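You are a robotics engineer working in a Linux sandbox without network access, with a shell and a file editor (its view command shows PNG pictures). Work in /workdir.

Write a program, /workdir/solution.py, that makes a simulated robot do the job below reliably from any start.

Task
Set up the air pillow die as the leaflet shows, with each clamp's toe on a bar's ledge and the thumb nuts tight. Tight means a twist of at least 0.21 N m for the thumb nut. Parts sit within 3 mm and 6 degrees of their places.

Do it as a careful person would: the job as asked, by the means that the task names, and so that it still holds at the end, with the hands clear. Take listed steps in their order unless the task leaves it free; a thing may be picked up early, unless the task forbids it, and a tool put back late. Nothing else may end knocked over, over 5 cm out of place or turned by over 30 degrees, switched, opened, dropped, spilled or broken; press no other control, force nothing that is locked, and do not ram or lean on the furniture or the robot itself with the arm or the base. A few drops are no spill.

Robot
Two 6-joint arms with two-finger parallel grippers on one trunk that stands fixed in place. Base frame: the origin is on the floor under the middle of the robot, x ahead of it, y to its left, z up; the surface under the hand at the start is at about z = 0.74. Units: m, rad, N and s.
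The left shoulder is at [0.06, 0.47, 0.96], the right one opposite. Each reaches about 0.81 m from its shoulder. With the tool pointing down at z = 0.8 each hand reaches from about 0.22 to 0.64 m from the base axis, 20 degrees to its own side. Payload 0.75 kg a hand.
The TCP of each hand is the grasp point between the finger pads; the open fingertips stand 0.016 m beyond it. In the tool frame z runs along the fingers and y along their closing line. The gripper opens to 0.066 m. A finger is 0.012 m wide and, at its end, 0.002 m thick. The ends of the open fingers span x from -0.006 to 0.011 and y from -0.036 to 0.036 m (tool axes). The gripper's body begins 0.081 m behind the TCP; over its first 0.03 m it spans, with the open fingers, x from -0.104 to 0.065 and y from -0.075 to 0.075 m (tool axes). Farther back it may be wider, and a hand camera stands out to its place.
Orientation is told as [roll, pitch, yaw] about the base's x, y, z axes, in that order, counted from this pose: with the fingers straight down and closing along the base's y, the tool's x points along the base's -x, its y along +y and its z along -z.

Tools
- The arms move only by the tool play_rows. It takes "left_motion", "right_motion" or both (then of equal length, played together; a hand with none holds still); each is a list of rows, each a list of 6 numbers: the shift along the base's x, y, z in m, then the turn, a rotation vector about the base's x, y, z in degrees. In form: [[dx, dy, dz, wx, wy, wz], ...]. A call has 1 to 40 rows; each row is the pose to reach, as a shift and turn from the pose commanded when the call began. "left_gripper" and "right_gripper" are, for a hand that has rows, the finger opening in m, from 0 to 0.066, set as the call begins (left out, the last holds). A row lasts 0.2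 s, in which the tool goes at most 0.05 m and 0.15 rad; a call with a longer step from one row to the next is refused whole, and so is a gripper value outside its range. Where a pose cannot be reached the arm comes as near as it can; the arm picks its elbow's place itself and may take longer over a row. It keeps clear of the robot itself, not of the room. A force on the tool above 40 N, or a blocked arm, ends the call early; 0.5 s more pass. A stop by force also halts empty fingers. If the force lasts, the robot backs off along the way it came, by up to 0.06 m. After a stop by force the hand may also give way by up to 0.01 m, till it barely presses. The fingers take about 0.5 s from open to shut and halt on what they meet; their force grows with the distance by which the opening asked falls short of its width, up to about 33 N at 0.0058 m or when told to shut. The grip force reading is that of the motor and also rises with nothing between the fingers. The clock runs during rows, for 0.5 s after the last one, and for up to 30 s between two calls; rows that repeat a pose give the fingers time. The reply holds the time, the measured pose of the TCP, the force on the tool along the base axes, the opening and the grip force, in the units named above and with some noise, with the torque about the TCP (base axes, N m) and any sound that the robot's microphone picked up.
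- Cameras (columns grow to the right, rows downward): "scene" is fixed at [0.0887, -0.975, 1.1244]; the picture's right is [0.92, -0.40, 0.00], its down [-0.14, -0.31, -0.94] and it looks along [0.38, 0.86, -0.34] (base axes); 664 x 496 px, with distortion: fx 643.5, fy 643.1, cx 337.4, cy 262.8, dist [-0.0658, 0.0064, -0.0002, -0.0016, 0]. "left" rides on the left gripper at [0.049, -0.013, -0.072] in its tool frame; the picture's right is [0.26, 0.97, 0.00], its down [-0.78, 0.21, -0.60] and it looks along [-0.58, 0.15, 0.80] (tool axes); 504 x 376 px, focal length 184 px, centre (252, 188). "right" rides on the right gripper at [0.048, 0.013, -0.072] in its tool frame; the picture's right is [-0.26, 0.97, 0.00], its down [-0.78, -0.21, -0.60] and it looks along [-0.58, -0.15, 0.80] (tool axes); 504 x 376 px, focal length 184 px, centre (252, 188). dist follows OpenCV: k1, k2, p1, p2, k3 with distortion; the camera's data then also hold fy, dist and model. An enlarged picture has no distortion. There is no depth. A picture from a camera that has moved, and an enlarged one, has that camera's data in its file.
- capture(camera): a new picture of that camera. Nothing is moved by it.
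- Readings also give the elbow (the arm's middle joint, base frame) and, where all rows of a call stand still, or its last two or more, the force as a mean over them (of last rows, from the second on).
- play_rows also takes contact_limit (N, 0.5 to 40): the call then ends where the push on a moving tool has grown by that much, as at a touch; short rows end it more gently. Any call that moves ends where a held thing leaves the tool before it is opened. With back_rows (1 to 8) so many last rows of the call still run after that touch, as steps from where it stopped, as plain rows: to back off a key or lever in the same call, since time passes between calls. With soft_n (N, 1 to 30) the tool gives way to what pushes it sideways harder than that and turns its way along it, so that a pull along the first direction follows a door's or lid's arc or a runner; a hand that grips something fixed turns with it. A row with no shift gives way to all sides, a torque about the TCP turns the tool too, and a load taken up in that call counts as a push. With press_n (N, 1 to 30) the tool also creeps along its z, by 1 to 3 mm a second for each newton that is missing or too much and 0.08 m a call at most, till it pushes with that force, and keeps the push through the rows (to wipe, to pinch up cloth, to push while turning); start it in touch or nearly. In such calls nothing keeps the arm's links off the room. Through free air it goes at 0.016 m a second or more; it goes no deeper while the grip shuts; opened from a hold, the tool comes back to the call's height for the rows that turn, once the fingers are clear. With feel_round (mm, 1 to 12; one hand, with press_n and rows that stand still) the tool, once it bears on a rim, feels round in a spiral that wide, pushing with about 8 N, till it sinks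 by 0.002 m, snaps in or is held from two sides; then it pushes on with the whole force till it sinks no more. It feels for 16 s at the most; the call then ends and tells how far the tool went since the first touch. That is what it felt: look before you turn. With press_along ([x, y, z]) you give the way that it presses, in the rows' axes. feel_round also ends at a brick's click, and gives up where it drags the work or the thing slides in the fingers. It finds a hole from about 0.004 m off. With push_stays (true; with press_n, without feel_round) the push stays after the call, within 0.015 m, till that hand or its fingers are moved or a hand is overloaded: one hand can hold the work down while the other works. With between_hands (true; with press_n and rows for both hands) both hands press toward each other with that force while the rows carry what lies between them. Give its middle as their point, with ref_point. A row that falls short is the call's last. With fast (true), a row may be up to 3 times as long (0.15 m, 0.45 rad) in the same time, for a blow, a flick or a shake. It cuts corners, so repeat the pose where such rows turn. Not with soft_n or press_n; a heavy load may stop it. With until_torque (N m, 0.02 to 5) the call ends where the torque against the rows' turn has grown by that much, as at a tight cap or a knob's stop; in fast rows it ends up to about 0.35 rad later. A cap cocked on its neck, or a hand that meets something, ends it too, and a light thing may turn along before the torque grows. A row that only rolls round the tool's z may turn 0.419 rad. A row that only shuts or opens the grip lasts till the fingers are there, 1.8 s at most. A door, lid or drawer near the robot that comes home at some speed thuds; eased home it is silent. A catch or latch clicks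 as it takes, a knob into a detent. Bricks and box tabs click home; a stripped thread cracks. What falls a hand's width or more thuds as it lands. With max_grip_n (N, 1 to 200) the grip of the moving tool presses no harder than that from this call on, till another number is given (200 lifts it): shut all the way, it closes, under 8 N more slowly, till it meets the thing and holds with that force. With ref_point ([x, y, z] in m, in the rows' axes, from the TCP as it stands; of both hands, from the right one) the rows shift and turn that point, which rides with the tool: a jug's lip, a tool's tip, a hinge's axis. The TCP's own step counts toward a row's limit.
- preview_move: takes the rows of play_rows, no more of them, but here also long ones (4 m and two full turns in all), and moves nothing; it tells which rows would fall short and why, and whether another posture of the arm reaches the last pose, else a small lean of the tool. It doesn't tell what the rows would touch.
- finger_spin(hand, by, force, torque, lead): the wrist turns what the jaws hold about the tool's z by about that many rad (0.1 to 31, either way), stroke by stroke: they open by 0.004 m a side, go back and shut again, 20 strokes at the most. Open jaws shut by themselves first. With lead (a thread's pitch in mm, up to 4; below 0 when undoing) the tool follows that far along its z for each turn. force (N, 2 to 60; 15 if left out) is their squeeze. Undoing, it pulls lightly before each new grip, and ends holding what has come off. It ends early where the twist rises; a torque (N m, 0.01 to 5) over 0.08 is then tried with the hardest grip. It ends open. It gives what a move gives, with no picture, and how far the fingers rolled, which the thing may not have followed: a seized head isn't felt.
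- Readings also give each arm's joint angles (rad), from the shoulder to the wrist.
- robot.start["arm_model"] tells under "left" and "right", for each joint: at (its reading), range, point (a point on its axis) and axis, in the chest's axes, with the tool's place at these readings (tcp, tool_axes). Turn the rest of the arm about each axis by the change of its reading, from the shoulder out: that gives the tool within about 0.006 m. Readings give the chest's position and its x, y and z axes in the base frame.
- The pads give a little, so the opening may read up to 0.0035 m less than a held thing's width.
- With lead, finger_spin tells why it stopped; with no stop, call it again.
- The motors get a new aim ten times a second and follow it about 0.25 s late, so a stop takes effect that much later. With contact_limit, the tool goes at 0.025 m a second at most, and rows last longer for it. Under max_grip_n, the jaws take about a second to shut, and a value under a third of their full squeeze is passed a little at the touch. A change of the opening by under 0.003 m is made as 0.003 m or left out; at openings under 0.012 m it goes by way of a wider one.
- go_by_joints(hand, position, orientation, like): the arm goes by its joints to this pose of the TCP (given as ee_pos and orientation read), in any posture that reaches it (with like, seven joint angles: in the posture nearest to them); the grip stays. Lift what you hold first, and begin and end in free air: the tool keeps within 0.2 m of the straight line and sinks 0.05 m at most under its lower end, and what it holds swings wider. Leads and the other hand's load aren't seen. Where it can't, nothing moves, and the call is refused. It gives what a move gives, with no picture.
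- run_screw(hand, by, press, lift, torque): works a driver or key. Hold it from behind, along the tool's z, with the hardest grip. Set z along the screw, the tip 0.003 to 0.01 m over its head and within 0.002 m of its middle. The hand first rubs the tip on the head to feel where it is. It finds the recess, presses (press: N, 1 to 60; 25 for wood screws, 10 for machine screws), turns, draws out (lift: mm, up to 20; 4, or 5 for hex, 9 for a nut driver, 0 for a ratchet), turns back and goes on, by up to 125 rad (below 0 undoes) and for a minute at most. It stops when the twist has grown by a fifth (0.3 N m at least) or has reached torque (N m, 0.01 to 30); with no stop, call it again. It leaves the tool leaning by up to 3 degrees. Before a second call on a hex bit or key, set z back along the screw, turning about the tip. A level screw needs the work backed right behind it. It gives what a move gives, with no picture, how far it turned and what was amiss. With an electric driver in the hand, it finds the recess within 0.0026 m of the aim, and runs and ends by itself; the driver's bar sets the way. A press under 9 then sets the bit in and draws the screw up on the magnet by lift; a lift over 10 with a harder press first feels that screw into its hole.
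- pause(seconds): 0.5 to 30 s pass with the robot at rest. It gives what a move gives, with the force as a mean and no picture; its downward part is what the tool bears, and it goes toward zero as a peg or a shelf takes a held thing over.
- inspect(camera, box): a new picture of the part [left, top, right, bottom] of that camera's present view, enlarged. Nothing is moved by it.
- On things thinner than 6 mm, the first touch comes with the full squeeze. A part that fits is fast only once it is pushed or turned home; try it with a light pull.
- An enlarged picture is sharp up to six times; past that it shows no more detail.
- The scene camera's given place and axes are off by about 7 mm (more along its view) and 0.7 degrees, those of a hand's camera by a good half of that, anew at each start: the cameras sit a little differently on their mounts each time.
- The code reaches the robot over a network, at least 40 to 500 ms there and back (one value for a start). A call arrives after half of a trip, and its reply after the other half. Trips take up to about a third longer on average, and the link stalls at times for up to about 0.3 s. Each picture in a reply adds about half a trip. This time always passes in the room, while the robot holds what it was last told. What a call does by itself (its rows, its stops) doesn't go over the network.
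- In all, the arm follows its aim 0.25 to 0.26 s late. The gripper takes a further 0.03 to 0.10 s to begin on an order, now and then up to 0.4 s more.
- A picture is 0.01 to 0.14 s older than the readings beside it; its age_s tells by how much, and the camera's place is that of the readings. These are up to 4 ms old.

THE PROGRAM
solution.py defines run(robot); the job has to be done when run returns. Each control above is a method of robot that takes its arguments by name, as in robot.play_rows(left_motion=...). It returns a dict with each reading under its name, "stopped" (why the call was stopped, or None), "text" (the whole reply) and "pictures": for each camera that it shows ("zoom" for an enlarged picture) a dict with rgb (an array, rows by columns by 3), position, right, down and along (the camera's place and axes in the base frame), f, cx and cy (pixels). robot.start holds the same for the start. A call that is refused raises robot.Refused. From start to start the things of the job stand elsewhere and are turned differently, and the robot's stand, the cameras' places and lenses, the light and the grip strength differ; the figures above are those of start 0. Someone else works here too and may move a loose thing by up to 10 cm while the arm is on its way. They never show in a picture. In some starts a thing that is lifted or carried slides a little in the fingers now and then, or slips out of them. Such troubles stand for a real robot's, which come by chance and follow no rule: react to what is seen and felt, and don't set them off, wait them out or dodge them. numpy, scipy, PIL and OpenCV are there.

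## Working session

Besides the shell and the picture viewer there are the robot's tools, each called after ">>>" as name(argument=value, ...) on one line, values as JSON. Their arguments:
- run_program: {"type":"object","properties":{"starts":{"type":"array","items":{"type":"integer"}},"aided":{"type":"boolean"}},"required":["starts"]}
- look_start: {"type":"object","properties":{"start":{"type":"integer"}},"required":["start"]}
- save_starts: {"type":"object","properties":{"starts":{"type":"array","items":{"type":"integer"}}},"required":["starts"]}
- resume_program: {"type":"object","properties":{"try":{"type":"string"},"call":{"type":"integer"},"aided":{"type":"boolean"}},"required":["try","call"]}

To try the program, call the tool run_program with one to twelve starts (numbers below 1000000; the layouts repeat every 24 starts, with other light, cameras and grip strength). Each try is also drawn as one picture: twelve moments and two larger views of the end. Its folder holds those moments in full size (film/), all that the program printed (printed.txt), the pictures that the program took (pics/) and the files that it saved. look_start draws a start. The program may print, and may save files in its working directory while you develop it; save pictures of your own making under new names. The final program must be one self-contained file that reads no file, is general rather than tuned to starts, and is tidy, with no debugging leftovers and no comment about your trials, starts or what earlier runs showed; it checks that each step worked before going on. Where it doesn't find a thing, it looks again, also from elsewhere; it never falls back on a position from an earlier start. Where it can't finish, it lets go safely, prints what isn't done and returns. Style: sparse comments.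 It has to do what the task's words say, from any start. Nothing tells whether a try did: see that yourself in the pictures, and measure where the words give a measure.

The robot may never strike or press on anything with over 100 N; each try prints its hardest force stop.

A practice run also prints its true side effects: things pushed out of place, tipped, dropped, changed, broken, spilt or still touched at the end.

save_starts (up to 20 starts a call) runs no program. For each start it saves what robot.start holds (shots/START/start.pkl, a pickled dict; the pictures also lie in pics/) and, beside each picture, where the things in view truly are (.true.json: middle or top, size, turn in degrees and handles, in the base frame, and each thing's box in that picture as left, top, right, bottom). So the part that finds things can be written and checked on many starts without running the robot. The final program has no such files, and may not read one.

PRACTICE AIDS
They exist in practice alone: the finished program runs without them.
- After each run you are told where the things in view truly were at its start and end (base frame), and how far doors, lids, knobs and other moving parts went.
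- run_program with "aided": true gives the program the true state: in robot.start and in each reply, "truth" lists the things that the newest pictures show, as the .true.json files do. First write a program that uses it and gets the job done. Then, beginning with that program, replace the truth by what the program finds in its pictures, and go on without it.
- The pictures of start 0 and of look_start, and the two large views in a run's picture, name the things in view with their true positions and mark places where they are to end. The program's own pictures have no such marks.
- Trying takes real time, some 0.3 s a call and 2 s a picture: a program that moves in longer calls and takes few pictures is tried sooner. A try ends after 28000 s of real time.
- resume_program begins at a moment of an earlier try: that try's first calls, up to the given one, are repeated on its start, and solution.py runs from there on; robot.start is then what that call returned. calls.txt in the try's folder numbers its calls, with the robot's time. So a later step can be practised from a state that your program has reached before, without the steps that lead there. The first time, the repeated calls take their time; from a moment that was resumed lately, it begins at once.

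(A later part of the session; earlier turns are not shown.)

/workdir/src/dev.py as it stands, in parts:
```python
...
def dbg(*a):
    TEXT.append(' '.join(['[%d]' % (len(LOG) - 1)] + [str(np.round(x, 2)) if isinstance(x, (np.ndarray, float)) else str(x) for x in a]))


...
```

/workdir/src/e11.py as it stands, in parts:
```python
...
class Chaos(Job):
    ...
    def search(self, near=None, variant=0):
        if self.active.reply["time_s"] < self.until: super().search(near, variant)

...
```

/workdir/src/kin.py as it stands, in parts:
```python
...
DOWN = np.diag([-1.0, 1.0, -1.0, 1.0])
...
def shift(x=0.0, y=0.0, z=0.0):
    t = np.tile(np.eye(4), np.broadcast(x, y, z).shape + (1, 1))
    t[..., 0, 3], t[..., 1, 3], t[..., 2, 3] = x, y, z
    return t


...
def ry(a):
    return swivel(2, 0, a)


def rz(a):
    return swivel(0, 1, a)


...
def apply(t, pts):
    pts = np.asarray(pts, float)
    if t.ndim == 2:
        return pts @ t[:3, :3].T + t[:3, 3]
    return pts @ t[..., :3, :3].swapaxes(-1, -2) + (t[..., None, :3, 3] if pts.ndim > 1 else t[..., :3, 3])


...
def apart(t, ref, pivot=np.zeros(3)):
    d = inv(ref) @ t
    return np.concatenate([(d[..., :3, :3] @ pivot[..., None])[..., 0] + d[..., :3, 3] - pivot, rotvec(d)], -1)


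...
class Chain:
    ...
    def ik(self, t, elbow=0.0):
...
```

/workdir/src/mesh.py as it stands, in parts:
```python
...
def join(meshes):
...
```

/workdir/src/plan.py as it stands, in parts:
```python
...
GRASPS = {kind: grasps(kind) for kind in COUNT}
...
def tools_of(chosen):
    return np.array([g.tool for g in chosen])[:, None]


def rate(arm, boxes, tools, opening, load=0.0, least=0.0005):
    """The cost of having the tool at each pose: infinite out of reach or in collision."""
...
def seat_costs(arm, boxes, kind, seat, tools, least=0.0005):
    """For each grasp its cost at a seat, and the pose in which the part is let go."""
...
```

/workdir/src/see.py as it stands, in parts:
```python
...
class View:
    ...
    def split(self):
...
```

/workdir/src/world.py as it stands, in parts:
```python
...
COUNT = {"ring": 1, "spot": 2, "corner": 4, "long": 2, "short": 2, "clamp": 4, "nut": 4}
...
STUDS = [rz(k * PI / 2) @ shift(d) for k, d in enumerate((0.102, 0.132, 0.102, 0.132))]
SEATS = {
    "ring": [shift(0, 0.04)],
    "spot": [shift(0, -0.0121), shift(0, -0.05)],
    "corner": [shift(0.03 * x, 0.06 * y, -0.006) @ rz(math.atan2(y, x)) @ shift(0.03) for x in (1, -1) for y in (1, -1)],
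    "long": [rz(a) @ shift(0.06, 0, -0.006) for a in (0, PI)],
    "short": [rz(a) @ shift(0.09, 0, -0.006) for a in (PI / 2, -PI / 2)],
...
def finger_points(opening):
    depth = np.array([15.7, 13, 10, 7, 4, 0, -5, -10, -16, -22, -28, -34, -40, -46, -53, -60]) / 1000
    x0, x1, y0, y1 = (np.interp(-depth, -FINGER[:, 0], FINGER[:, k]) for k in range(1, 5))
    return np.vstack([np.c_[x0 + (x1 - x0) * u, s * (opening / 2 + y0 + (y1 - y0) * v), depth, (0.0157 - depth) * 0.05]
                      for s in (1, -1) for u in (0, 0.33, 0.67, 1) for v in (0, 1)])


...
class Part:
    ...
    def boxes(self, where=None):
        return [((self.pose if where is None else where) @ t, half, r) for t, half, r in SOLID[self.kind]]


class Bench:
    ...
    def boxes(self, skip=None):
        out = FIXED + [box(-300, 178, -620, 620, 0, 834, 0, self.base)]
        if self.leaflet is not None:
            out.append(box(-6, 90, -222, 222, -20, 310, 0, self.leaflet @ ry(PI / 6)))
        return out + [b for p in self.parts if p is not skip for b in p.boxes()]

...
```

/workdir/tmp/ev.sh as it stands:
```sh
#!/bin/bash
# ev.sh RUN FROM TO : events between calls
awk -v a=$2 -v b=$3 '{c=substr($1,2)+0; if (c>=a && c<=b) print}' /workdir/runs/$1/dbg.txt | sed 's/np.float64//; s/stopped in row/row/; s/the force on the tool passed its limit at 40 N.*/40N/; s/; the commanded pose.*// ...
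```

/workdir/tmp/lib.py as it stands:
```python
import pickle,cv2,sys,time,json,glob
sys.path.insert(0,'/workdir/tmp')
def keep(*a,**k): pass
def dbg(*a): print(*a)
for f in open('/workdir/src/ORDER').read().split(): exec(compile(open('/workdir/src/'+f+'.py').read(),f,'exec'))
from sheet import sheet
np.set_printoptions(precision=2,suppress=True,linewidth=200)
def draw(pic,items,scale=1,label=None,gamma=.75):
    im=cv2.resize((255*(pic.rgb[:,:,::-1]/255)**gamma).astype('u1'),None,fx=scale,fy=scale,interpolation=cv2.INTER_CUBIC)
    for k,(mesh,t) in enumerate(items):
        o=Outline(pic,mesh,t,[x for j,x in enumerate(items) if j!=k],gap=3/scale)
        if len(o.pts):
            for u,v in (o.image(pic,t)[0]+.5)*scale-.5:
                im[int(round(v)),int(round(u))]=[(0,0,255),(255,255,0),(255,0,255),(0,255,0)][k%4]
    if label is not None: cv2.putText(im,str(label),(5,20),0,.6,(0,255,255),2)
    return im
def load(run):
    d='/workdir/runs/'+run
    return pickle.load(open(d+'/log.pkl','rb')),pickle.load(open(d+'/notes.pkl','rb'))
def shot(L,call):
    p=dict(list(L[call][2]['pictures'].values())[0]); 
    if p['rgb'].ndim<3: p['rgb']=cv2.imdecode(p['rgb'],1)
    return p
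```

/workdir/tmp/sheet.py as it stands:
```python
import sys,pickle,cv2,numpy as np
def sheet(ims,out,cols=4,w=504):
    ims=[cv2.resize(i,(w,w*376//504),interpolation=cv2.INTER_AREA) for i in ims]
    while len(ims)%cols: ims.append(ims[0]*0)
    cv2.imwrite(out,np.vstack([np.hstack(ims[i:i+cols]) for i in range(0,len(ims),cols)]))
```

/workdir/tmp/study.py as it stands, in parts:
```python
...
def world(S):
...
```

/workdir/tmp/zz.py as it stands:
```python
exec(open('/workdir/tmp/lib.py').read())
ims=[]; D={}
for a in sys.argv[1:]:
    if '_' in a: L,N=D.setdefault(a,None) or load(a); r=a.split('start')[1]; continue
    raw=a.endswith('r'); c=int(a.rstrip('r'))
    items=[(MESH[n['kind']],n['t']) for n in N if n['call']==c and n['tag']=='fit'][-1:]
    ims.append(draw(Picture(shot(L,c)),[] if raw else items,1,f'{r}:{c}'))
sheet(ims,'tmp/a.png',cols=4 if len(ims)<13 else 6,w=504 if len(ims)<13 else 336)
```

```bash
cd /workdir; cp -r src old/src_run027; for s in 116 109 105; do echo == $s; grep -n "MOVE clamp" runs/027_start$s/dbg.txt | head -3 | cut -c1-150; done; c=$(grep -m1 "MOVE clamp" runs/027_start116/dbg.txt | sed 's/^\[\([0-9]*\).*/\1/'); bash tmp/ev.sh 027_start116 $c 9999 200 | grep -v settle | head -70
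```

```text
== 116
286:[538] MOVE clamp ('right', True, np.float64(7.6), 46, 0.024, 0) [ 138.09 -275.44  -11.07] [102.   0.   0.] 721.2
332:[652] MOVE clamp ('right', False, np.float64(8.9), 10, 0.024, 0) [  31.24 -471.31  -10.87] [102.   0.   0.] 880.8
342:[672] MOVE clamp ('left', True, np.float64(7.3), 46, 0.024, 0) [-172.  -16.  -11.] [102.   0.   0.] 914.0
== 109
284:[497] MOVE clamp ('right', True, np.float64(7.1), 46, 0.024, 0) [-176.1  -178.1   -11.19] [102.   0.   0.] 790.1
330:[599] MOVE clamp ('right', True, np.float64(7.5), 46, 0.024, 0) [ -20.05 -381.29  -11.19] [102.   0.   0.] 960.8
343:[622] MOVE clamp ('right', True, np.float64(9.0), 45, 0.024, 0) [94.74 -4.81 16.63] [102.   0.   0.] 998.6
== 105
428:[892] MOVE clamp ('right', False, np.float64(9.1), 10, 0.024, 0) [ -94.73 -229.35  -11.02] [102.   0.   0.] 1542.0
438:[910] MOVE clamp ('left', True, np.float64(7.4), 46, 0.024, 0) [-172.  -64.  -11.] [102.   0.   0.] 1573.9
484:[1032] MOVE clamp ('right', False, np.float64(9.8), 0, 0.024, 0) [ -84.08 -319.26  -11.08] [102.   0.   0.] 1760.5
[538] placed 0.77 0.86 239 [-0.5 -0.83 0.55 17.33 -5.28 4.44] [-0.47 0.64 0.44 0.16 -5.5 -0.39] 0.75
[538] MOVE clamp ('right', True, (7.6), 46, 0.024, 0) [ 138.09 -275.44 -11.07] [102. 0. 0.] 721.2
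[541] seen 0.62 239 0.99 [ 0.14 -0.31 -0.31 -0.14 -1.3 3.86]
[544] seen 0.72 281 0.98 [ 0.51 0.12 0.58 1.87 -5.18 3.32]
[548] closed 23.5 24.0
[550] inhand 0.73 0.68 243 [-0.64 0.06 0.12 -3.93 1.88 -1.57] [-0.14 0.1 -0.01 1.52 -1.43 8.68] 23.5
[550] PUT True 5.68 [ 0. 0. 12. 0. 0. 436.33]
[553] inhand 0.68 0.67 242 [-0.15 -0.02 -0.01 1.02 2.58 -2.19] [-0.18 0.01 -0.01 3.16 3.22 -1.5 ] 23.5
[557] down 0 4.0 [ 3.11 2.76 3.79 10.73 -12.51 5.02]
[558] down 0 4.0 [ 3.08 2.68 3.79 10.26 -14.83 6.71]
[561] inhand 0.65 0.64 199 [ 0.48 0.09 -0.04 16.22 -0.03 10.22] [ 0.58 0.11 -0.08 6.6 -4.59 14.08] 23.5
[568] down 1 4.0 [ 2.28 1.65 3.77 8.62 -14.95 8.35]
[569] down 1 4.0 [ 2.61 2.61 3.69 14.34 -12.52 7.6 ]
[573] down 2 4.0 [ 2.65 2.38 3.8 7.55 -8.28 0.77]
[574] down 2 4.0 [ 2.75 3.32 4.01 15.09 -14.55 5.41]
[584] down 3 4.0 [ 1.1 0.72 0.01 0.55 -5.41 4.76]
[589] placed 0.14 0.8 136 [ 2.76 -0.18 0.37 -5.96 -0.08 -21.51] [ 0.03 0.43 2.65 98.82 -19.09 418.47] 0.79
[589] straighten right 1.61 [ 12. -20.48 -22.09 -492.09 -527.7 -434.12]
[593] pushed [ 2.03 -2.21 -1.15 -3.91 1.44 -7.99]
[598] placed 0.17 0.73 163 [ 1.76 0.52 1.04 -12.15 -34.68 111.37] [ -0.09 1.08 2.67 126.23 -15.45 323.91] 0.91
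[598] straighten right 1.61 [ 12. -20.48 -22.09 -492.09 -527.7 -434.12]
[603] pushed [ 2.87 -0.61 3.29 1.64 -2.07 -7.5 ]
[608] placed 0.24 0.69 158 [ 2.87 1.07 0.26 6.2 -39.8 101.11] [ 0.67 1.37 2.1 128.32 -20.35 211.39] 0.97
[608] straighten right 1.61 [ 12. -20.48 -22.09 -492.09 -527.7 -434.12]
[613] pushed [ 4.47 -1.02 2.76 0.48 -8.87 -11.62]
[618] placed 0.23 0.7 156 [ 2.78 0.93 0.26 12.84 -35.56 71.6 ] [ 0.52 1.05 2.08 125.88 -20.9 181.26] 0.97
[618] straighten right 1.61 [ 12. -20.48 -22.09 -492.09 -527.7 -434.12]
[629] pushed [ 3.14 -0.75 0.61 -2.34 -0.3 -6.88]
[634] placed 0.27 0.67 162 [ 2.31 0.71 0.67 16.59 -32.79 89.89] [ 0.71 1.28 2.16 128.79 -17.35 178.46] 0.97
[634] straighten right 1.61 [ 12. -20.48 -22.09 -492.09 -527.7 -434.12]
[638] pushed [ 3.46 -0.67 2.38 -0.64 -0.7 -3.06]
[643] placed 0.26 0.7 162 [ 2.88 1.31 -0. 36.45 -23.09 57.78] [ 0.57 0.96 2.09 150.38 -4.79 149.49] 0.97
[643] straighten right 1.61 [ 12. -20.48 -22.09 -492.09 -527.7 -434.12]
[647] pushed [ 3.52 3.67 5.74 5.67 -8.25 -4.69]
[652] placed 0.33 0.7 160 [ 0.94 1.12 1.79 95.94 -16.84 119.76] [ 0.58 1.16 2.06 148.53 -9.59 132.9 ] 0.98
[652] MOVE clamp ('right', False, (8.9), 10, 0.024, 0) [ 31.24 -471.31 -10.87] [102. 0. 0.] 880.8
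[656] seen 0.66 233 0.99 [-0.57 0.31 0.41 2.05 1.46 -0.28]
[660] seen 0.76 247 0.99 [ 0. 0.08 0.05 1.85 -3.55 -2.46]
[662] closed 23.5 24.0
[664] inhand 0.77 0.77 177 [ 0.05 -0.03 -0.02 -17.02 8.73 -7.33] [ 0.07 -0.04 -0.03 -18.77 7.94 -6.89] 23.5
[664] PUT False 8.75 (array([-162. , -16. , -15.95]), array([0., 0., 1.]))
[667] inhand 0.72 0.33 178 [ 0.05 -0.01 -0.18 -1.12 7.23 1.27] [ 0.48 1.06 2.99 15.38 -155.6 50.42] 23.5
[672] MOVE clamp ('left', True, (7.3), 46, 0.024, 0) [-172. -16. -11.] [102. 0. 0.] 914.0
[676] seen 0.74 209 0.99 [ 1.71 -0.77 -0.46 -6.67 3.07 8.13]
[678] seen 0.67 279 0.98 [-0.18 0.14 0.23 2.45 -0.09 2.54]
[680] closed 23.3 24.0
[682] inhand 0.85 0.83 233 [-0.04 -0.06 0.68 4.27 -3.7 6.38] [-0.04 -0.05 0.67 4.1 -3.8 6.69] 23.3
[682] PUT True 5.41 [ 0. 0. 12. 0. 0. -436.33]
[685] inhand 0.74 0.74 232 [-0. 0.08 -0.04 5.18 0.21 1.78] [-0. 0.08 -0.04 5.1 0.03 1.61] 23.3
[689] down 0 4.0 [ 1. -2.46 3.69 -8.54 -10.35 -1.55]
[690] down 0 4.0 [ 1.51 -2.47 3.72 -14.3 -8.19 0.94]
[693] inhand 0.78 0.79 125 [-0.11 -0.08 0.02 -8.65 -2.44 -1.21] [-0.12 -0.07 0.02 -9.46 -1.98 -0.84] 23.3
[696] down 1 4.0 [ 1.95 -0.93 3.82 -6.97 -4.26 3.45]
[697] down 1 4.0 [ 2.64 -2.04 3.74 -10.94 -13.77 -1.51]
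[700] down 2 4.0 [ 1.41 -0.86 3.73 -3.44 -10.18 -3.95]
[701] down 2 4.0 [ 2.01 -0.25 3.73 -12.97 -6.54 6.34]
[708] down 3 4.0 [ 1.11 0.09 1.7 3.14 -2.12 0.44]
[709] down 3 4.0 [ 1.36 -0.57 2.52 -1.23 -5.47 -1.43]
[715] down 4 4.0 [ 1.85 -1.08 3.83 -8.24 -11.9 -0.08]
[716] down 4 4.0 [ 2.87 -2.83 3.66 -10.65 -12.98 -3.83]
[719] inhand 0.73 0.73 165 [0. 0.01 0.09 3.78 0.42 0.13] [-0.01 -0.01 0.08 3.32 0.41 -0.19] 23.5
[721] down 5 4.0 [ 1.37 -3.45 7.19 -10.29 -7.58 -4.51]
[722] down 5 4.0 [ 1.09 -3.18 3.75 -5.87 -12.4 -4.59]
[728] down 6 4.0 [ 1.68 -2.27 6.95 -5.08 -7.02 1.02]
[729] down 6 4.0 [ 2.02 -2.41 3.62 -12.6 -14.73 -5.74]
[738] down 7 4.0 [ 1.11 -1.05 3.62 -1.59 -7.75 1.38]
[739] down 7 4.0 [ 2.32 -2.16 3.57 -15.33 -12.62 1.87]
[747] down 8 4.0 [ 2.06 -1.73 3.54 -10.68 -15.25 2.44]
[748] down 8 4.0 [ 1.73 -1.69 3.56 -10.02 -9.91 1.93]
[751] inhand 0.78 0.78 149 [-0.14 0.03 0.17 -2.34 1.4 1.79] [-0.14 0.01 0.17 -1.8 1.22 0.97] 23.5
```

```bash
cd /workdir; python tmp/zz.py 027_start116 553 561 589 598 608 618 634 652 589r 608r 652r 693
```

```text
(no output)
```

View /workdir/tmp/a.png

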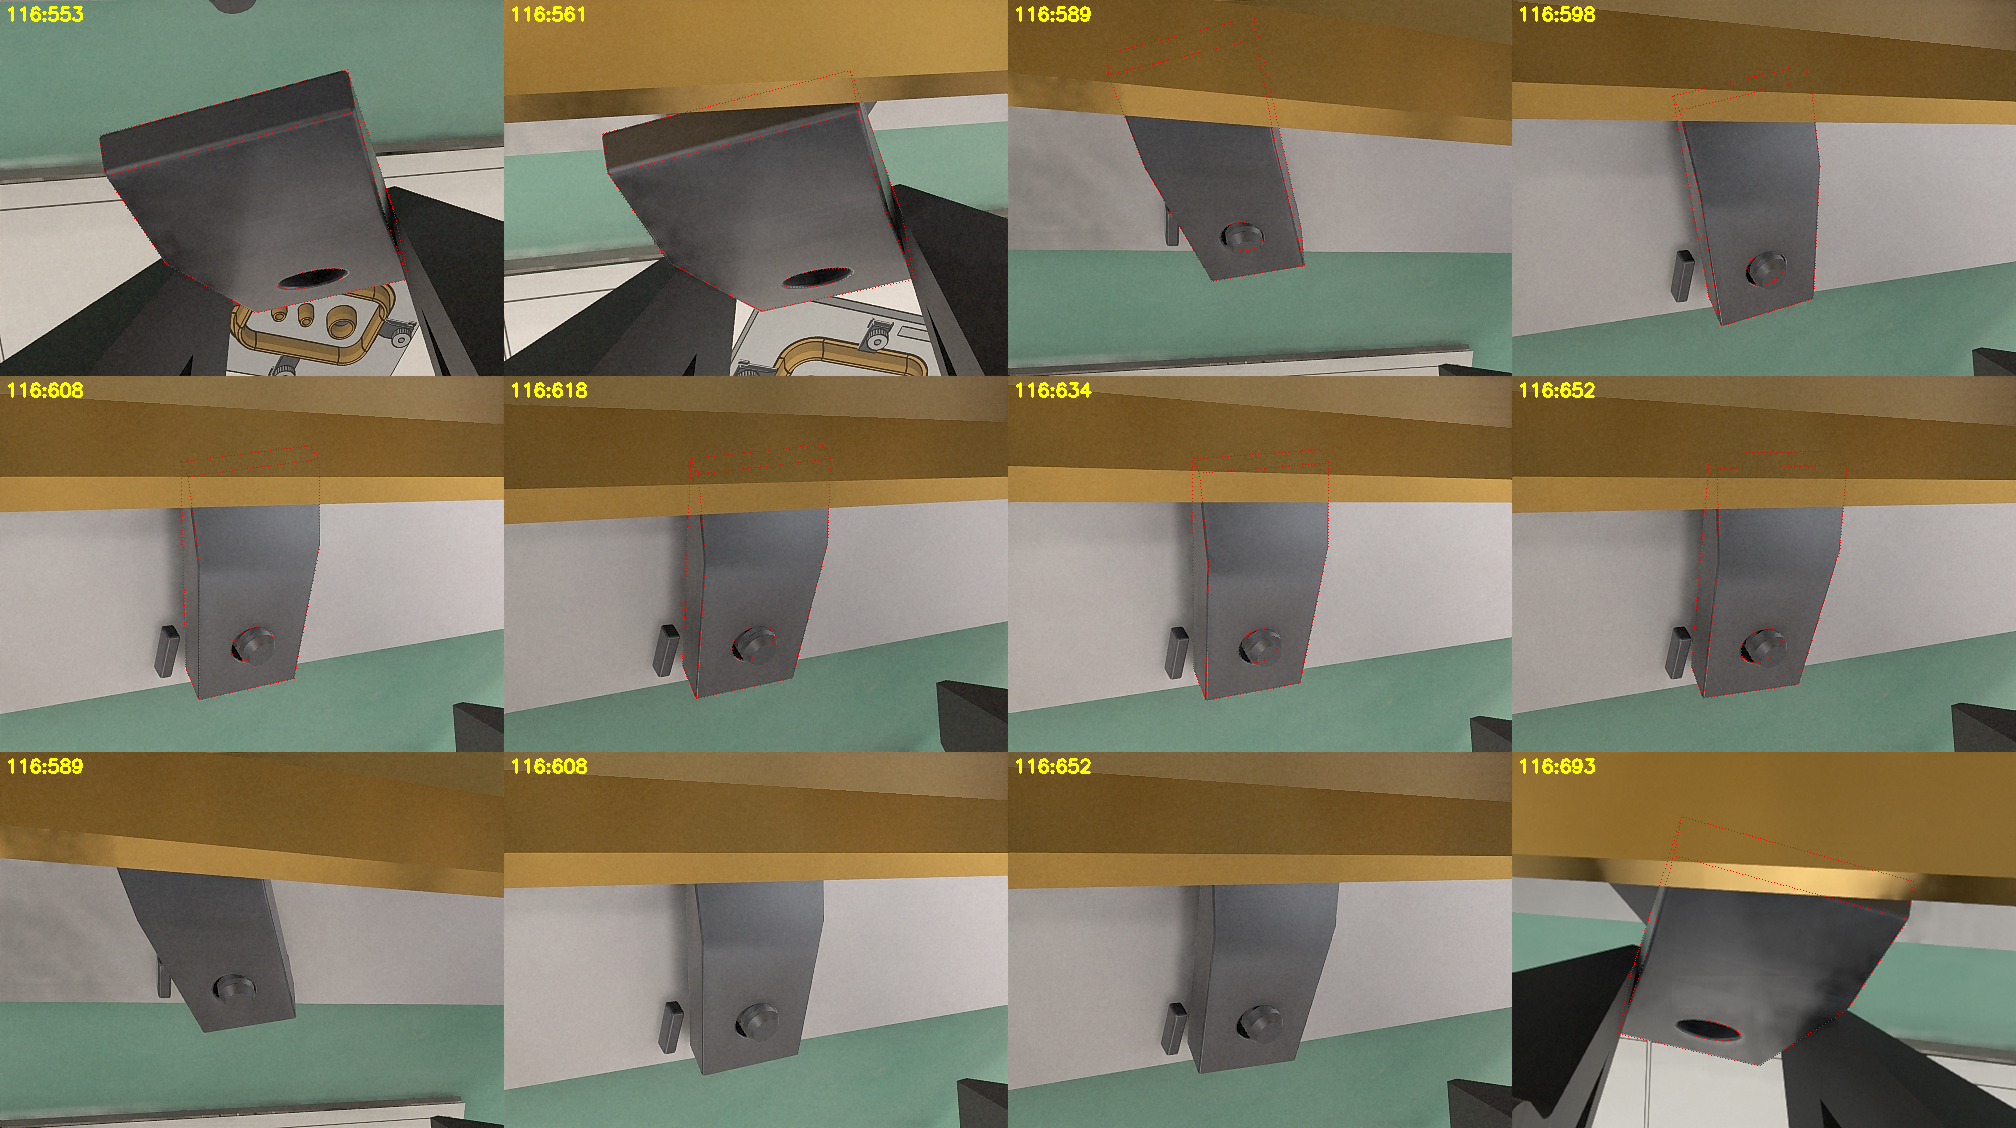

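```bash
cd /workdir; for s in 109 105 101 102 108 118 111 100 107; do echo == $s; grep -E "straighten|pushed" -B1 -A1 runs/027_start$s/dbg.txt | grep -E "straighten|pushed|placed" | sed 's/  */ /g; s/placed [^]]*\][^]]*\] /&/' | awk '{ if ($2=="placed") {n=split($0,a,"["); print $1,"placed",$3,$4,"["a[4]} else print}' | cut -c1-110 | head -20; done; cat tmp/lib.py | head -60
```

```text
== 109
[536] placed 0.13 0.77 [ 0.04 0.31 2.57 97.83 -15.5 424.05] 0.78
[536] straighten right 1.27 [ 12. -20.48 -22.09 -492.09 -527.7 -434.12]
[541] pushed [ 2.86 -3.44 0.8 0.12 -1.16 -2.18]
[546] placed 0.15 0.74 [ 0.29 0.36 2.63 121.9 -15.9 367.82] 0.84
[546] straighten right 1.27 [ 12. -20.48 -22.09 -492.09 -527.7 -434.12]
[552] pushed [ 3.48 -2.85 0.81 -4.63 -2.59 -5.65]
[557] placed 0.15 0.73 [ 0.27 0.93 2.75 127.36 -10.16 354.32] 0.85
[557] straighten right 1.27 [ 12. -20.48 -22.09 -492.09 -527.7 -434.12]
[562] pushed [ 3.21 -2.89 0.18 -6.38 3.23 -3.86]
[567] placed 0.16 0.69 [ 0.11 0.83 2.69 121.68 -15.23 350.94] 0.85
[567] straighten right 1.27 [ 12. -20.48 -22.09 -492.09 -527.7 -434.12]
[573] pushed [ 4.4 -2.27 0.48 -0.51 -2.39 -4.94]
[578] placed 0.15 0.67 [ 0.4 0.63 3.04 117.92 -19.06 346. ] 0.86
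[578] straighten right 1.27 [ 12. -20.48 -22.09 -492.09 -527.7 -434.12]
[585] pushed [ 3.49 -1.78 -0.24 -2.63 2.22 -5.58]
[590] placed 0.2 0.72 [ 0.27 0.75 2.34 117.39 -5.19 298.37] 0.92
[590] straighten right 1.27 [ 12. -20.48 -22.09 -492.09 -527.7 -434.12]
[594] pushed [ 2.92 -1.79 -0.23 -5.51 3.45 -7.27]
[599] placed 0.19 0.75 [ 0.5 0.92 1.92 116.49 -28.35 256.32] 0.93
== 105
[962] placed 0.11 0.74 [ 0.03 -0.62 2.53 -101.33 -16.93 -429.04] 0.79
[962] straighten left 2.66 [ 16.38 19.11 -22.55 308.61 -592.84 420.12]
[967] pushed [ 1.87 3.35 -2.39 2.17 2.06 6.02]
[972] placed 0.3 0.73 [ 0.26 -1.14 2.57 -127.45 -7.44 -280.57] 0.95
[972] straighten left 2.66 [ 16.38 19.11 -22.55 308.61 -592.84 420.12]
[978] pushed [ 2.85 0.83 2.48 3.71 -4.03 1.5 ]
[983] placed 0.28 0.75 [ 0.46 -1.24 2.44 -133.6 3.46 -252.82] 0.95
[983] straighten left 2.66 [ 16.38 19.11 -22.55 308.61 -592.84 420.12]
[988] pushed [ 3.02 0.26 5.73 -1.33 0.33 3.07]
[993] placed 0.61 0.76 [ 0. -0.75 1.86 -127.66 -6.95 -253.79] 0.97
[993] straighten left 2.66 [ 16.38 19.11 -22.55 308.61 -592.84 420.12]
[1002] pushed [ 2.37 1.74 -3.39 1.79 1.2 5.73]
[1007] placed 0.57 0.71 [ 0.1 -0.91 1.97 -147.35 -2.18 -185.4 ] 0.98
[1007] straighten left 2.66 [ 16.38 19.11 -22.55 308.61 -592.84 420.12]
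[1015] pushed [ 2.18 2.03 -3.67 -0. 3.03 6.95]
[1020] placed 0.55 0.66 [ -0.18 -0.79 2.05 -150. 4.37 -124.82] 0.98
[1020] straighten left 2.66 [ 16.38 19.11 -22.55 308.61 -592.84 420.12]
[1027] pushed [ 4.02 -0.13 3.71 -0.05 -2.44 2.8 ]
[1032] placed 0.6 0.65 [ 0.23 -1.16 1.36 -139.06 -2.23 -81.61] 0.97
[1213] placed 0.01 0.73 [ 0.23 0.12 11.68 -152.57 -10.14 -448.7 ] 0.94
== 101
[1346] placed 0.66 0.79 [-0.81 0.51 3.71 24.62 9.01 4.31] 0.98
[1346] straighten left -1.42 [ 17.21 -17.67 -20.49 -424.07 7.4 -2103.78]
[1351] pushed [ 1.24 0.41 -0.71 7.01 -1.96 1.82]
== 102
== 108
== 118
== 111
[1306] placed 0.64 0.7 [ -0.6 0.33 0.78 -11.42 -26.33 -50.8 ] 0.99
[1306] straighten right -0.63 [ 20.68 22.18 -18.7 -0. -0. -2059.49]
[1310] pushed [ 0.78 -1.82 -0.34 -0.74 -0.36 -2.34]
[1315] placed 0.78 0.78 [ 0.08 0.04 0.26 8.1 6.82 -31.38] 0.99
== 100
== 107
import pickle,cv2,sys,time,json,glob
sys.path.insert(0,'/workdir/tmp')
def keep(*a,**k): pass
def dbg(*a): print(*a)
for f in open('/workdir/src/ORDER').read().split(): exec(compile(open('/workdir/src/'+f+'.py').read(),f,'exec'))
from sheet import sheet
np.set_printoptions(precision=2,suppress=True,linewidth=200)
def draw(pic,items,scale=1,label=None,gamma=.75):
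    im=cv2.resize((255*(pic.rgb[:,:,::-1]/255)**gamma).astype('u1'),None,fx=scale,fy=scale,interpolation=cv2.INTER_CUBIC)
    for k,(mesh,t) in enumerate(items):
        o=Outline(pic,mesh,t,[x for j,x in enumerate(items) if j!=k],gap=3/scale)
        if len(o.pts):
            for u,v in (o.image(pic,t)[0]+.5)*scale-.5:
                im[int(round(v)),int(round(u))]=[(0,0,255),(255,255,0),(255,0,255),(0,255,0)][k%4]
    if label is not None: cv2.putText(im,str(label),(5,20),0,.6,(0,255,255),2)
    return im
def load(run):
    d='/workdir/runs/'+run
    return pickle.load(open(d+'/log.pkl','rb')),pickle.load(open(d+'/notes.pkl','rb'))
def shot(L,call):
    p=dict(list(L[call][2]['pictures'].values())[0]); 
    if p['rgb'].ndim<3: p['rgb']=cv2.imdecode(p['rgb'],1)
    return p
```

```bash
cd /workdir; cat tmp/resc.py | head -40; sed -n 1,135p src/kin.py | grep -n "class Chain" -A75
```

```text
__name__='x'
exec(open('/workdir/tmp/study.py').read())
S=int(sys.argv[1]); rng=np.random.default_rng(int(sys.argv[2])); kinds=sys.argv[3:] or list(COUNT)
for kind in kinds:
  for rest in range(len(RESTS[kind])):
   for onplate in (0,1):
    bench,arms,X,Y=world(S)
    for k in COUNT:
        if k==kind: break
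        for p,s in zip([p for p in bench.parts if p.kind==k],SEATS[k]): p.pose=p.seat=s
    part=[p for p in bench.parts if p.kind==kind][0]; seat=SEATS[kind][0]
    for _ in range(3000):
        xy=rng.uniform([-.12,-.15],[.12,.15]) if onplate else rng.uniform([-.2,-.35],[.12,.35])
        if bool(bench.level(xy)==0)!=bool(onplate): continue
        part.pose=shift(*xy,float(bench.level(xy))+.0003)@rz(rng.uniform(0,7))@RESTS[kind][rest]
        if clearance(bench.boxes(part)[2-(not onplate):],part.pose,part_points(part))>.002: break
    else: print(kind,rest,'no room'); continue
    txt=f'{kind} rest{rest} {"plate" if onplate else "table"} {np.round(xy*1000)}:'; t0=time.time()
    for n in range(6):
        m=(not part.fallen and choose(bench,arms,[part],seat)) or rescue(bench,arms,part)
        if not m: txt+=' NONE'; break
        tool=m.source@m.grasp.tool
        txt+=' [%s t%.0f w%.0f c%.1f'%(m.arm.hand[0],math.degrees(math.acos(-tool[2,2])),m.grasp.width*1000,m.cost)
        if m.target is None:
            a=m.arm; a.grasp=m.grasp.tool; a.opening=m.grasp.width; part.flat=False; bench.parts.remove(part)
            m=Plan(bench,arms,part,seat).from_hand(a); bench.parts.append(part)
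            if not m: txt+=' NOLAY'; break
            tool=m.target@a.grasp
            r=np.argmax(RESTS[kind][:,2,:3]@m.target[2,:3]); lean=math.degrees(math.acos(min(RESTS[kind][r,2,:3]@m.target[2,:3],1)))
            txt+=' ->r%d lean%.0f t%.0f c%.1f]'%(r,lean,math.degrees(math.acos(-tool[2,2])),m.cost)
            h=np.eye(4); v=np.cross(m.target[2,:3],RESTS[kind][r,2,:3]); 
            if norm(v)>1e-6: h=spin(-v/norm(v)*math.radians(lean))
            c=apply(m.target,part.mesh.centre)
            part.pose=shift(*c[:2],TABLE)@grounded(kind,m.target@h); part.flat=True
        else:
            txt+=']'; part.pose=m.target
            if m.seated: txt+=' SEATED'; break
    print(txt,'%.0fs'%(time.time()-t0),flush=True)
90:class Chain:
91-    """Closed-form kinematics of one arm, with the joints of both arms counted the same way round."""
92-
93-    def __init__(self, model, chest):
94-        pts = np.array(model["point"])
95-        side = np.sign(model["axis"][0][2])
96-        self.sign = np.array([side, 1, 1, side, 1, side])
97-        self.shoulder = pts[1] + chest
98-        self.upper, self.fore, self.hand = norm(pts[3] - pts[1]), norm(pts[5] - pts[3]), norm(model["tcp"] - pts[5])
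99-        arm = pts[3] - pts[1]
100-        self.bend = math.atan2(norm(arm[:2]), arm[2]) - model["at"][1]
101-        self.limits = np.sort(np.delete(np.array(model["range"]), 2, 0) * self.sign[:, None]).T
102-
103-    def links(self, q):
104-        q = np.moveaxis(q, -1, 0)
105-        waist = shift(*self.shoulder) @ rz(q[0])
106-        elbow = waist @ ry(q[1] + self.bend) @ shift(z=self.upper) @ ry(q[2] - self.bend)
107-        wrist = elbow @ shift(z=self.fore) @ rz(q[3])
108-        return waist, elbow, wrist, wrist @ ry(q[4]) @ rz(q[5]) @ shift(z=self.hand)
109-
110-    def fk(self, q):
111-        return self.links(q)[3]
112-
113-    def ik(self, t, elbow=0.0):
114-        x, y, z = np.moveaxis(t[..., :3, 3] - self.hand * t[..., :3, 2] - self.shoulder, -1, 0)
115-        c = (x * x + y * y + z * z - self.upper ** 2 - self.fore ** 2) / (2 * self.upper * self.fore)
116-        e = np.arccos(np.clip(c, -1, math.cos(elbow)))
117-        a = np.arctan2(np.hypot(x, y), z) - np.arctan2(self.fore * np.sin(e), self.upper + self.fore * np.cos(e))
118-        m = ry(-a - e) @ rz(-np.arctan2(y, x)) @ t
119-        return np.stack([np.arctan2(y, x), a - self.bend, e + self.bend, np.arctan2(m[..., 1, 2], m[..., 0, 2]),
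120-                         np.arccos(np.clip(m[..., 2, 2], -1, 1)), np.arctan2(m[..., 2, 1], -m[..., 2, 0])], -1)
121-
122-    def torques(self, q, load=0.0):
123-        """What gravity puts on each joint, from rough masses of the links."""
124-        waist, elbow, wrist, tool = (t[..., :3, :] for t in self.links(q))
125-        load = np.asarray(load)[..., None]
126-        hand = tool[..., 2] * (0.07 + load * self.hand)
127-        fore = hand + (1.3 + load) * (wrist[..., 3] - elbow[..., 3])
128-        upper = fore + (2.2 + load) * (elbow[..., 3] - waist[..., 3])
129-        pairs = ((waist[..., 2], upper), (waist[..., 1], upper), (elbow[..., 1], fore), (wrist[..., 2], hand),
130-                 (wrist[..., 1], hand), (tool[..., 2], hand))
131-        return np.stack([9.8 * (a[..., 1] * m[..., 0] - a[..., 0] * m[..., 1]) for a, m in pairs], -1)
132-
133-
134-def read_pose(reply, hand):
135-    a, b, c = reply[hand + "_orientation"]
```

```bash
cd /workdir; cat tmp/study.py | head -30; cat > tmp/heel.py <<'EOF'
__name__='x'
exec(open('/workdir/tmp/study.py').read())
def heel_pushes(seat, side, xs=(0.008,0.011), lows=(0.0055,0.008)):
    yaw, tilt, roll = np.radians(list(itertools.product(range(0, 360, 8), (0, 20, 32, 40, 44,48,52,56), (0, -20, 20, -40, 40,-60,60, 180)))).T
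    turned = rz(yaw) @ ry(-tilt) @ DOWN @ rz(roll)
    pts = apply(turned, finger_points(0)[:, :3])
    poses, costs,info = [], [],[]
    for low, x in itertools.product(lows, xs):
        z = low - pts[..., 2].min(1)
        tip = pts[np.arange(len(z)), np.where(pts[..., 2] + z[:, None] < 0.0135, side * pts[..., 1], 1).argmin(1)]
        poses.append(seat @ shift(x - tip[:, 0], side * 0.011 - tip[:, 1], z) @ turned)
        costs.append(tilt ** 2 - 100 * (x - low)); info.append(np.c_[np.degrees([yaw,tilt,roll]).T,np.full(len(z),low*1000),np.full(len(z),x*1000),(tip[:,2]+z)*1000])
    return np.vstack(poses), np.concatenate(costs),np.vstack(info)
for S in (20,9,17):
    bench,arms,X,Y=world(S)
    for k in COUNT:
        if k=='clamp': break
        for p,s in zip([p for p in bench.parts if p.kind==k],SEATS[k]): p.pose=p.seat=s
    seat=STUDS[0]; boxes=bench.boxes()
    for arm in arms:
        c,t=seat_costs(arm,boxes,'clamp',seat,tools_of(GRASPS['clamp'])); k=(c+[g.cost for g in GRASPS['clamp']]).argmin()
        print(S,arm.hand,'seat',c[k],apart(t[k],seat)*[1000,1000,1000,57.3,57.3,57.3])
        for side in (1,-1):
            poses,own,info=heel_pushes(seat,side); back=shift(*seat[:3,1]*side*.012)
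            cost=own+np.maximum(*(rate(arm,boxes,t,0,least=-.001) for t in (poses,back@poses)))
            k=cost.argmin(); print('   side',side,round(cost[k],2),np.isfinite(cost).sum(),info[k],arm.ik(poses[k])[2]-arm.chain.bend)
EOF
python tmp/heel.py
```

```text
exec(open('/workdir/tmp/lib.py').read())
import os
class R: pass
NAME={'corner electrode':('corner',45,-.0003),'long bar electrode':('long',90,.003),'short bar electrode':('short',90,.003),'toe clamp':('clamp',90,-.01),'valve ring electrode':('ring',0,0),'spot electrode':('spot',0,0),'thumb nut':('nut',0,0)}
PL=[(.47,-.05),(.42,.1),(.52,0),(.52,-.05),(.42,-.1),(.52,.05),(.52,.1),(.47,-.05),(.47,.05),(.57,.05),(.47,0),(.42,.1),(.52,-.05),(.52,0),(.47,-.1),(.47,0),(.47,.05),(.57,-.05),(.42,-.1),(.42,.05),(.52,0),(.47,-.05),(.52,-.05),(.42,-.1)]
def on_ray(base,leaf): return leaf[0,3],leaf[1,3],TABLE
def world(S):
    r=R(); r.start=pickle.load(open(f'/workdir/shots/{S}/start.pkl','rb'))
    f=f'/workdir/tmp/bench{S}.pkl'
    if not os.path.exists(f):
        w=Workplace(r); pickle.dump((w.bench.base,w.bench.leaflet),open(f,'wb'))
    base,leaf=pickle.load(open(f,'rb'))
    X,Y=PL[S]
    bench=Bench(shift(-X,-Y,TABLE-.74)); bench.leaflet=shift(*on_ray(base,leaf))@rz(heading(leaf))
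    arms=[Arm(r,h,bench.base) for h in('left','right')]
    for t in json.load(open(f'/workdir/shots/{S}/pics/000_scene.true.json'))['things']:
        k,a,o=NAME[t['name']]
        bench.parts.append(Part(k,shift(t['centre'][0]-X,t['centre'][1]-Y,TABLE)@rz(math.radians(t['yaw']+a))@shift(-o)))
    rng=np.random.default_rng(S)
    while sum(p.kind=='nut' for p in bench.parts)<4:
        p=Part('nut',shift(rng.uniform(-.18,.2),rng.uniform(-.48,-.2),TABLE))
        if clearance(bench.boxes()[1:],p.pose,part_points(p),.05)>.04 and norm((p.centre-arms[1].shoulder)[:2])<.7: bench.parts.append(p)
    return bench,arms,X,Y
if __name__=='__main__':
  for S in map(int,sys.argv[1:]):
    bench,arms,X,Y=world(S); relays=0; out=[]; t0=time.time()
    for kind in COUNT:
        for i,seat in enumerate(SEATS[kind]):
            txt=f'{kind}{i}'; worst=0
            for n in range(4):
20 left seat 5.436538457124966 [  0.   0.  12.   0.   0. -25.]
   side 1 1.53 78 [320.    44.   -20.     8.    11.    13.12] 0.5129007264574981
   side -1 inf 0 [ 0.   0.   0.   5.5  8.  11.2] 0.0
20 right seat 5.472749110324099 [ 0.  0. 12.  0.  0. 25.]
   side 1 inf 0 [ 0.   0.   0.   5.5  8.  11.2] 0.0
   side -1 1.56 74 [40.   44.   20.    8.   11.   13.12] 0.5063982136300469
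9 left seat 5.952755924184988 [  0.   0.  12.   0.   0. -25.]
   side 1 4.52 2 [320.    48.   -20.     8.    11.    13.47] 0.4694576485492329
   side -1 inf 0 [ 0.   0.   0.   5.5  8.  11.2] 0.0
9 right seat inf [0. 0. 0. 0. 0. 0.]
   side 1 inf 0 [ 0.   0.   0.   5.5  8.  11.2] 0.0
   side -1 inf 0 [ 0.   0.   0.   5.5  8.  11.2] 0.0
17 left seat inf [0. 0. 0. 0. 0. 0.]
   side 1 inf 0 [ 0.   0.   0.   5.5  8.  11.2] 0.0
   side -1 inf 0 [ 0.   0.   0.   5.5  8.  11.2] 0.0
17 right seat 5.932983666491545 [ 0.  0. 12.  0.  0. 25.]
   side 1 inf 0 [ 0.   0.   0.   5.5  8.  11.2] 0.0
   side -1 3.45 2 [40.   48.   20.    8.   11.   13.47] 0.47169521333860953
```

```bash
cd /workdir; cat > tmp/sh.py <<'EOF'
import sys,re
run,a,b=sys.argv[1],int(sys.argv[2]),int(sys.argv[3]); skip=set(sys.argv[4:])|{'settle','cal','leaflet','params','fingers','haul','scene'}
out=[]
for l in open(f'/workdir/runs/{run}/dbg.txt'):
    m=re.match(r'\[(\d+)\]',l)
    if not m or not a<=int(m[1])<=b: continue
    l=re.sub(r'\s+',' ',l.replace('np.float64','')); l=re.sub(r'(\d\.\d\d)\d+',r'\1',l); l=re.sub(r'(\d\d+)\.\d*',r'\1',l).replace('[ ','[').replace(' ]',']')
    w=l.split()
    if w[1] in skip: continue
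    if w[1]=='identify' and w[2]=='False': l=w[0]+'idNone'
    if w[1]=='search': l=w[0]+'search'+l[l.index('[',3):l.index(']',8)+1]
    if w[1]=='seen': l=' '.join(w[:5])
    if w[1]=='inhand': l=' '.join(w[:4])
    if w[1]=='placed': l=' '.join(w[:4])+' ['+l.split('[')[2 if float(w[3])<float(w[2])+.1 else 3].split(']')[0]+']'
    if w[1]=='down': l=' '.join(w[:4])+' ['+' '.join(l.split('[')[2].split()[:3])+']'
    if w[1] in('tuck','pushed'): l=' '.join(w[:5])
    out.append(l[:135])
print(' '.join(('\n' if re.search('MOVE|CHAOS|RESULT|UPSET|TURN',o) else '')+o for o in out)[:int(__import__('os').environ.get('N',6000))])
EOF
N=9000 python tmp/sh.py 027_start113 200 900 seen
```

```text
[211] closed 12 12  [213] inhand 0.68 0.67 [213] PUT True 0.35 [0. 0. 0. 0. 0. 0.]  [216] inhand 0.67 0.67 [221] down 0 6.0 [-0.84 -0.24 0.74] [221] along -0.77  [222] along -0.46  [223] along -0.1  [228] placed 0.69 0.7 [0.18 -0.67 -0.17 0.47 -0.95 -2.52] 
[228] MOVE corner ('left', False, (4.5), 31, 0.01, 0) [116 309 -0.13] [-51 81 -6.] 351  [238] closed 12 12  [240] inhand 0.7 0.7 [240] PUT False 2.96 (array([-172, 80 , -16]), array([0., 0., 1.]))  [243] inhand 0.75 0.75 
[247] MOVE corner ('right', True, (1.5), 31, 0.01, 0) [-172 80 0.] [-51 81 -6.] 384  [256] closed 12 12  [258] inhand 0.61 0.63 [258] PUT True 0.59 [0. 0. 0. 0. 0. 0.]  [261] inhand 0.67 0.66 [265] down 0 6.0 [0.5 0.17 -0.] [265] along -0.64  [266] along -0.77  [267] along -0.1  [272] placed 0.67 0.67 [0.44 0.42 -0.09 -0.3 1.72 4.93] 
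[272] MOVE corner ('left', False, (6.8), 40, 0.01, -42) [167 390 -0.1] [-51 -81 -6.] 419  [281] closed 12 12  [283] inhand 0.29 0.33 [283] PUT False 2.48 (array([-171, -79, -16]), array([0., 0., 1.]))  [286] inhand 0.28 0.3 
[290] MOVE corner ('right', True, (0.8), 0, 0.01, 0) [-172 -80 0.] [-51 -81 -6.] 452  [300] closed 12 12  [302] inhand 0.56 0.58 [302] PUT True 0.62 [0. -0. 0. 0. 0. 0.]  [305] inhand 0.49 0.47 [308] down 0 6.0 [-0.32 0.56 2.47] [309] down 0 6.0 [-0.05 1.3 0.07] [309] along -0.94  [310] along -1.07  [311] along -1.06  [312] along -1.09  [313] along -1.18  [319] placed 0.49 0.52 [-0.53 0.42 0.29 0.94 -1.2 48] 
[319] MOVE long ('left', False, (16), 10, 0.01, 0) [-129 312 -0.13] [60 0. -6.] 498  [327] closed 11 12  
[328] UPSET stopped in row 9 (left hand): the held thing left the tool; the commanded pose is now the measured one  [334] identify ('long', True) [-130 311 0.07] [0. 0. 1.] 48 1.9  [334]search[-125 308 16] [343] sized long True [-130 312 0.09] [0. -0. 1.] 0 0.88 [(189, 1, [0.0, -0.0, 1.0]), (182, 0, [0.0, 0.0, 1.0]), (73, 0, [-0.2, -0.0, 1 
[343] MOVE long ('left', False, (16), 10, 0.01, 0) [-130 312 0.09] [60 0. -6.] 535  [350] closed 11 12  [352] inhand 0.73 0.73 [352] PUT False 15 (array([-175, 96, -16]), array([0., 0., 1.]))  
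[353] UPSET stopped in row 5 (left hand): the held thing left the tool; the commanded pose is now the measured one  [359] identify ('long', True) [-125 227 0.21] [0. 0. 1.] 33 1.71  [359]search[-142 162 16] [368] sized long True [-125 227 0.19] [0.01 -0. 1.] 0 0.87 [(183, 1, [0.0, -0.0, 1.0]), (171, 0, [0.0, 0.0, 1.0]), (59, 0, [-0.1, -0.0, 
[368] MOVE long ('left', False, (16), 10, 0.01, 0) [-125 227 0.19] [60 0. -6.] 571  [377] closed 11 12  [379] inhand 0.65 0.67 [379] PUT False 15 (array([-175, 96, -16]), array([0., 0., 1.]))  [382] inhand 0.77 0.76 
[387] MOVE long ('right', True, (14), 36, 0.01, 0) [-172 96 0.] [60 0. -6.] 598  [398] closed 11 12  [400] inhand 0.74 0.74 [400] PUT True 11 [1.07 0. 2. 0. -314 0.]  [403] inhand 0.74 0.75 [403] gap 1.41 0.91  [415] down 0 30 [-1.31 1.57 17] [416] inhand 0.49 0.76 [448] inhand 0.73 0.73 [448] PUT False 15 (array([-174, -289, -16]), array([0., 0., 1.]))  [495] inhand 0.71 0.7 [505] placed 0.81 0.81 [0.01 0.61 -0.25 1. -2.34 -0.] [507] plate? 0.84 331 [0.06 0.1 2.04 0.11 -2.15 -0.66]  [510] placed 0.82 0.75 [0.01 0.65 -0.48 2.84 1.19 -0.] [515] placed 0.75 0.74 [-0.1 0.28 0.01 -2.44 -3.47 2.18] [520] placed 0.65 0.66 [0.03 0.24 0.41 5.41 -3.68 3.69] 
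[520] MOVE long ('right', True, (15), 40, 0.01, 0) [-172 -288 0.] [60 0. -6.] 846  [530] closed 11 12  [532] inhand 0.71 0.72 [532] PUT True 12 [0.88 0. 1.66 0. -261 0.]  [535] inhand 0.68 0.69 [535] gap 0.6 0.93  [540] down 0 30 [-0.86 -0.25 18] [541] inhand 0.82 0.83 [549] down 0 6.0 [-0.07 1.12 0.02] [552] tuck [-0.55 -0.27 2.13 [555] tuck [-1.06 -0.51 1.11 [560] placed 0.68 0.71 [0.08 -0.2 0.55 6.39 -24 -0.91] 
[560] MOVE long ('left', False, (4.6), 10, 0.01, 0) [5.39 258 -0.28] [-60 0. -6.] 901  [570] closed 11 12  [580] inhand 0.76 0.76 [580] PUT False 4.0 (array([-169, 94, -16]), array([0., 0., 1.]))  [583] inhand 0.8 0.77 
[587] MOVE long ('right', True, (1.9), 31, 0.01, 0) [-172 96 0.] [-60 0. -6.] 945  [601] closed 11 12  [603] inhand 0.68 0.69 [603] PUT True 0.84 [0. 0. 0. 0. 0. 0.]  [606] inhand 0.59 0.61 [606] gap 0.74 0.94  [618] down 0 32 [0.01 1.69 25] [619] down 0 32 [-0.33 1.71 24] [620] inhand 0.32 0.72 [632] inhand 0.63 0.62 [632] PUT False 3.29 (array([-169, -286, -16]), array([0., 0., 1.]))  [646] inhand 0.71 0.71 [655] placed 0.82 0.82 [0.1 0.45 -0.34 0.85 -3.1 0.] [661] placed 0.79 0.81 [-0.09 0.55 -0.54 0.23 -3.83 -0.] [666] placed 0.84 0.83 [0.4 -0.42 0.47 -2.48 0.19 -16] [671] placed 0.59 0.6 [-0.16 -0.37 0.35 4.35 -6.59 9.44] 
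[671] MOVE long ('right', True, (2.8), 31, 0.01, 0) [-172 -288 0.] [-60 0. -6.] 1072  [684] closed 11 12  [686] inhand 0.81 0.81 [686] PUT True 0.79 [0. 0. 0. 0. 0. 0.]  [689] inhand 0.81 0.81 [689] gap 1.44 0.46  [696] down 0 32 [-1.41 1.74 24] [697] inhand 0.68 0.79 [712] inhand 0.82 0.83 [712] PUT False 3.12 (array([-169, -286, -16]), array([0., 0., 1.]))  [715] inhand 0.8 0.82 [725] placed 0.8 0.81 [0.06 0.62 -0.27 2.68 -1.73 -0.01] [730] placed 0.8 0.82 [-0.14 0.22 -0.35 3.64 3.08 0.01] [735] placed 0.84 0.84 [0.24 -1.11 0.63 -2.77 -0.98 -36] [740] placed 0.52 0.55 [0.57 0.44 0.96 27 -18 14] 
[740] MOVE corner ('right', True, (2.8), 36, 0.01, 0) [-50 81 10] [-51 81 -6.] 1165  [748] closed 12 12  [750] inhand 0.62 0.64 [750] PUT True 0.47 [0. 0. 0. 0. 0. 0.]  [753] inhand 0.61 0.64 [762] down 0 6.0 [0.04 0.13 -0.26] [762] along -0.08  [767] placed 0.72 0.74 [0.34 0.15 -0.14 0.51 -2.6 -0.51] 
[767] MOVE long ('right', True, (3.8), 31, 0.01, 0) [-172 -288 0.] [-60 0. -6.] 1202  [781] closed 11 12  [783] inhand 0.8 0.8 [783] PUT True 0.7 [0. 0. 0. 0. 0. 0.]  [786] inhand 0.81 0.82 [786] gap 0.94 1.58  [799] down 0 32 [2.73 2.93 27] [800] down 0 32 [-1.37 1.98 22] [801] inhand 0.61 0.79 [809] inhand 0.81 0.81 [809] PUT False 3.12 (array([-169, -286, -16]), array([0., 0., 1.]))  [812] inhand 0.82 0.82 [822] placed 0.83 0.83 [-0.07 0.49 -0.47 3.61 -2.98 -0.01] [827] placed 0.8 0.8 [-0.05 0.58 -0.36 3.98 -0.23 0.] [832] placed 0.5 0.53 [0.4 0.09 0.86 23 -15 11] 
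[832] MOVE corner ('right', True, (2.8), 36, 0.01, 0) [-51 80 9.86] [-51 81 -6.] 1288  [839] closed 12 12  [841] inhand 0.64 0.66 [841] PUT True 0.49 [0. 0. 0. 0. 0. 0.]  [844] inhand 0.62 0.64 [852] down 0 6.0 [0.16 -0.28 0.78] [852] along 0.03  [857] placed 0.74 0.75 [0.33 -0.16 -0.08 0.91 -1.88 7.48] 
[857] MOVE long ('right', True, (4.8), 31, 0.01, 0) [-172 -288 0.] [-60 0. -6.] 1322  [867] closed 11 12  [869] inhand 0.78 0.78 [869] PUT True 0.69 [0. 0. 0. 0. 0. 0.]  [872] inhand 0.8 0.82 [872] gap 1.04 1.2  [878] down 0 32 [-0.88 2.51 24] [879] inhand 0.63 0.8 [881] inhand 0.82 0.82 [881] PUT False 3.12 (array([-169, -286, -16]), array([0., 0., 1.]))  [884] inhand 0.82 0.82 [894] placed 0.82 0.82 [-0.33 0.02 -0.53 0.62 -1.34 -0.01] [899] placed 0.81 0.8 [0.04 0.74 -0.34 5.14 0.91 0.01]
```

```bash
cd /workdir; python tmp/zz.py 027_start113 283 286 302 305 319 606 620 671 740 767 801 879; bash tmp/ev.sh 027_start113 606 620; bash tmp/ev.sh 027_start113 689 697
```

```text
[606] inhand 0.59 0.61 237 [ 1. 0.61 0.93 -4.04 -20.42 5.32] [ 1.16 0.7 2.41 -19.81 -5.87 11.06] 11.6
[606] gap 0.74 0.94
[609] haul 1 1.49 11.68 978.9
[617] settle 5 [ 0.29 -0.29 -0.08 -1.94 0.74 -0.11]
[618] down 0 32.0 [ 0.01 1.69 25.33 2.73 -3.48 4.38]
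[619] down 0 32.0 [-0.33 1.71 24.08 5.91 -2.08 7.07]
[620] inhand 0.32 0.72 188 [-0.83 0.67 -0.41 44.77 18.22 -1.17] [ -0.84 3.75 -2.46 229.3 18.15 -1.89] 11.6
[689] inhand 0.81 0.81 267 [-0.29 -0.01 -0.06 11.01 9.56 2.35] [-0.31 -0.07 0.02 15.67 9.96 2.87] 11.8
[689] gap 1.44 0.46
[695] settle 4 [-0.43 0.34 1.39 2.35 -2.04 4.49]
[696] down 0 32.0 [-1.41 1.74 24.54 3.58 -3.11 1.26]
[697] inhand 0.68 0.79 265 [ -0.01 2.09 -0.94 114.31 -6.94 -4.59] [ 0.15 3.04 -1.74 176.91 -7.52 6.38] 11.6
```

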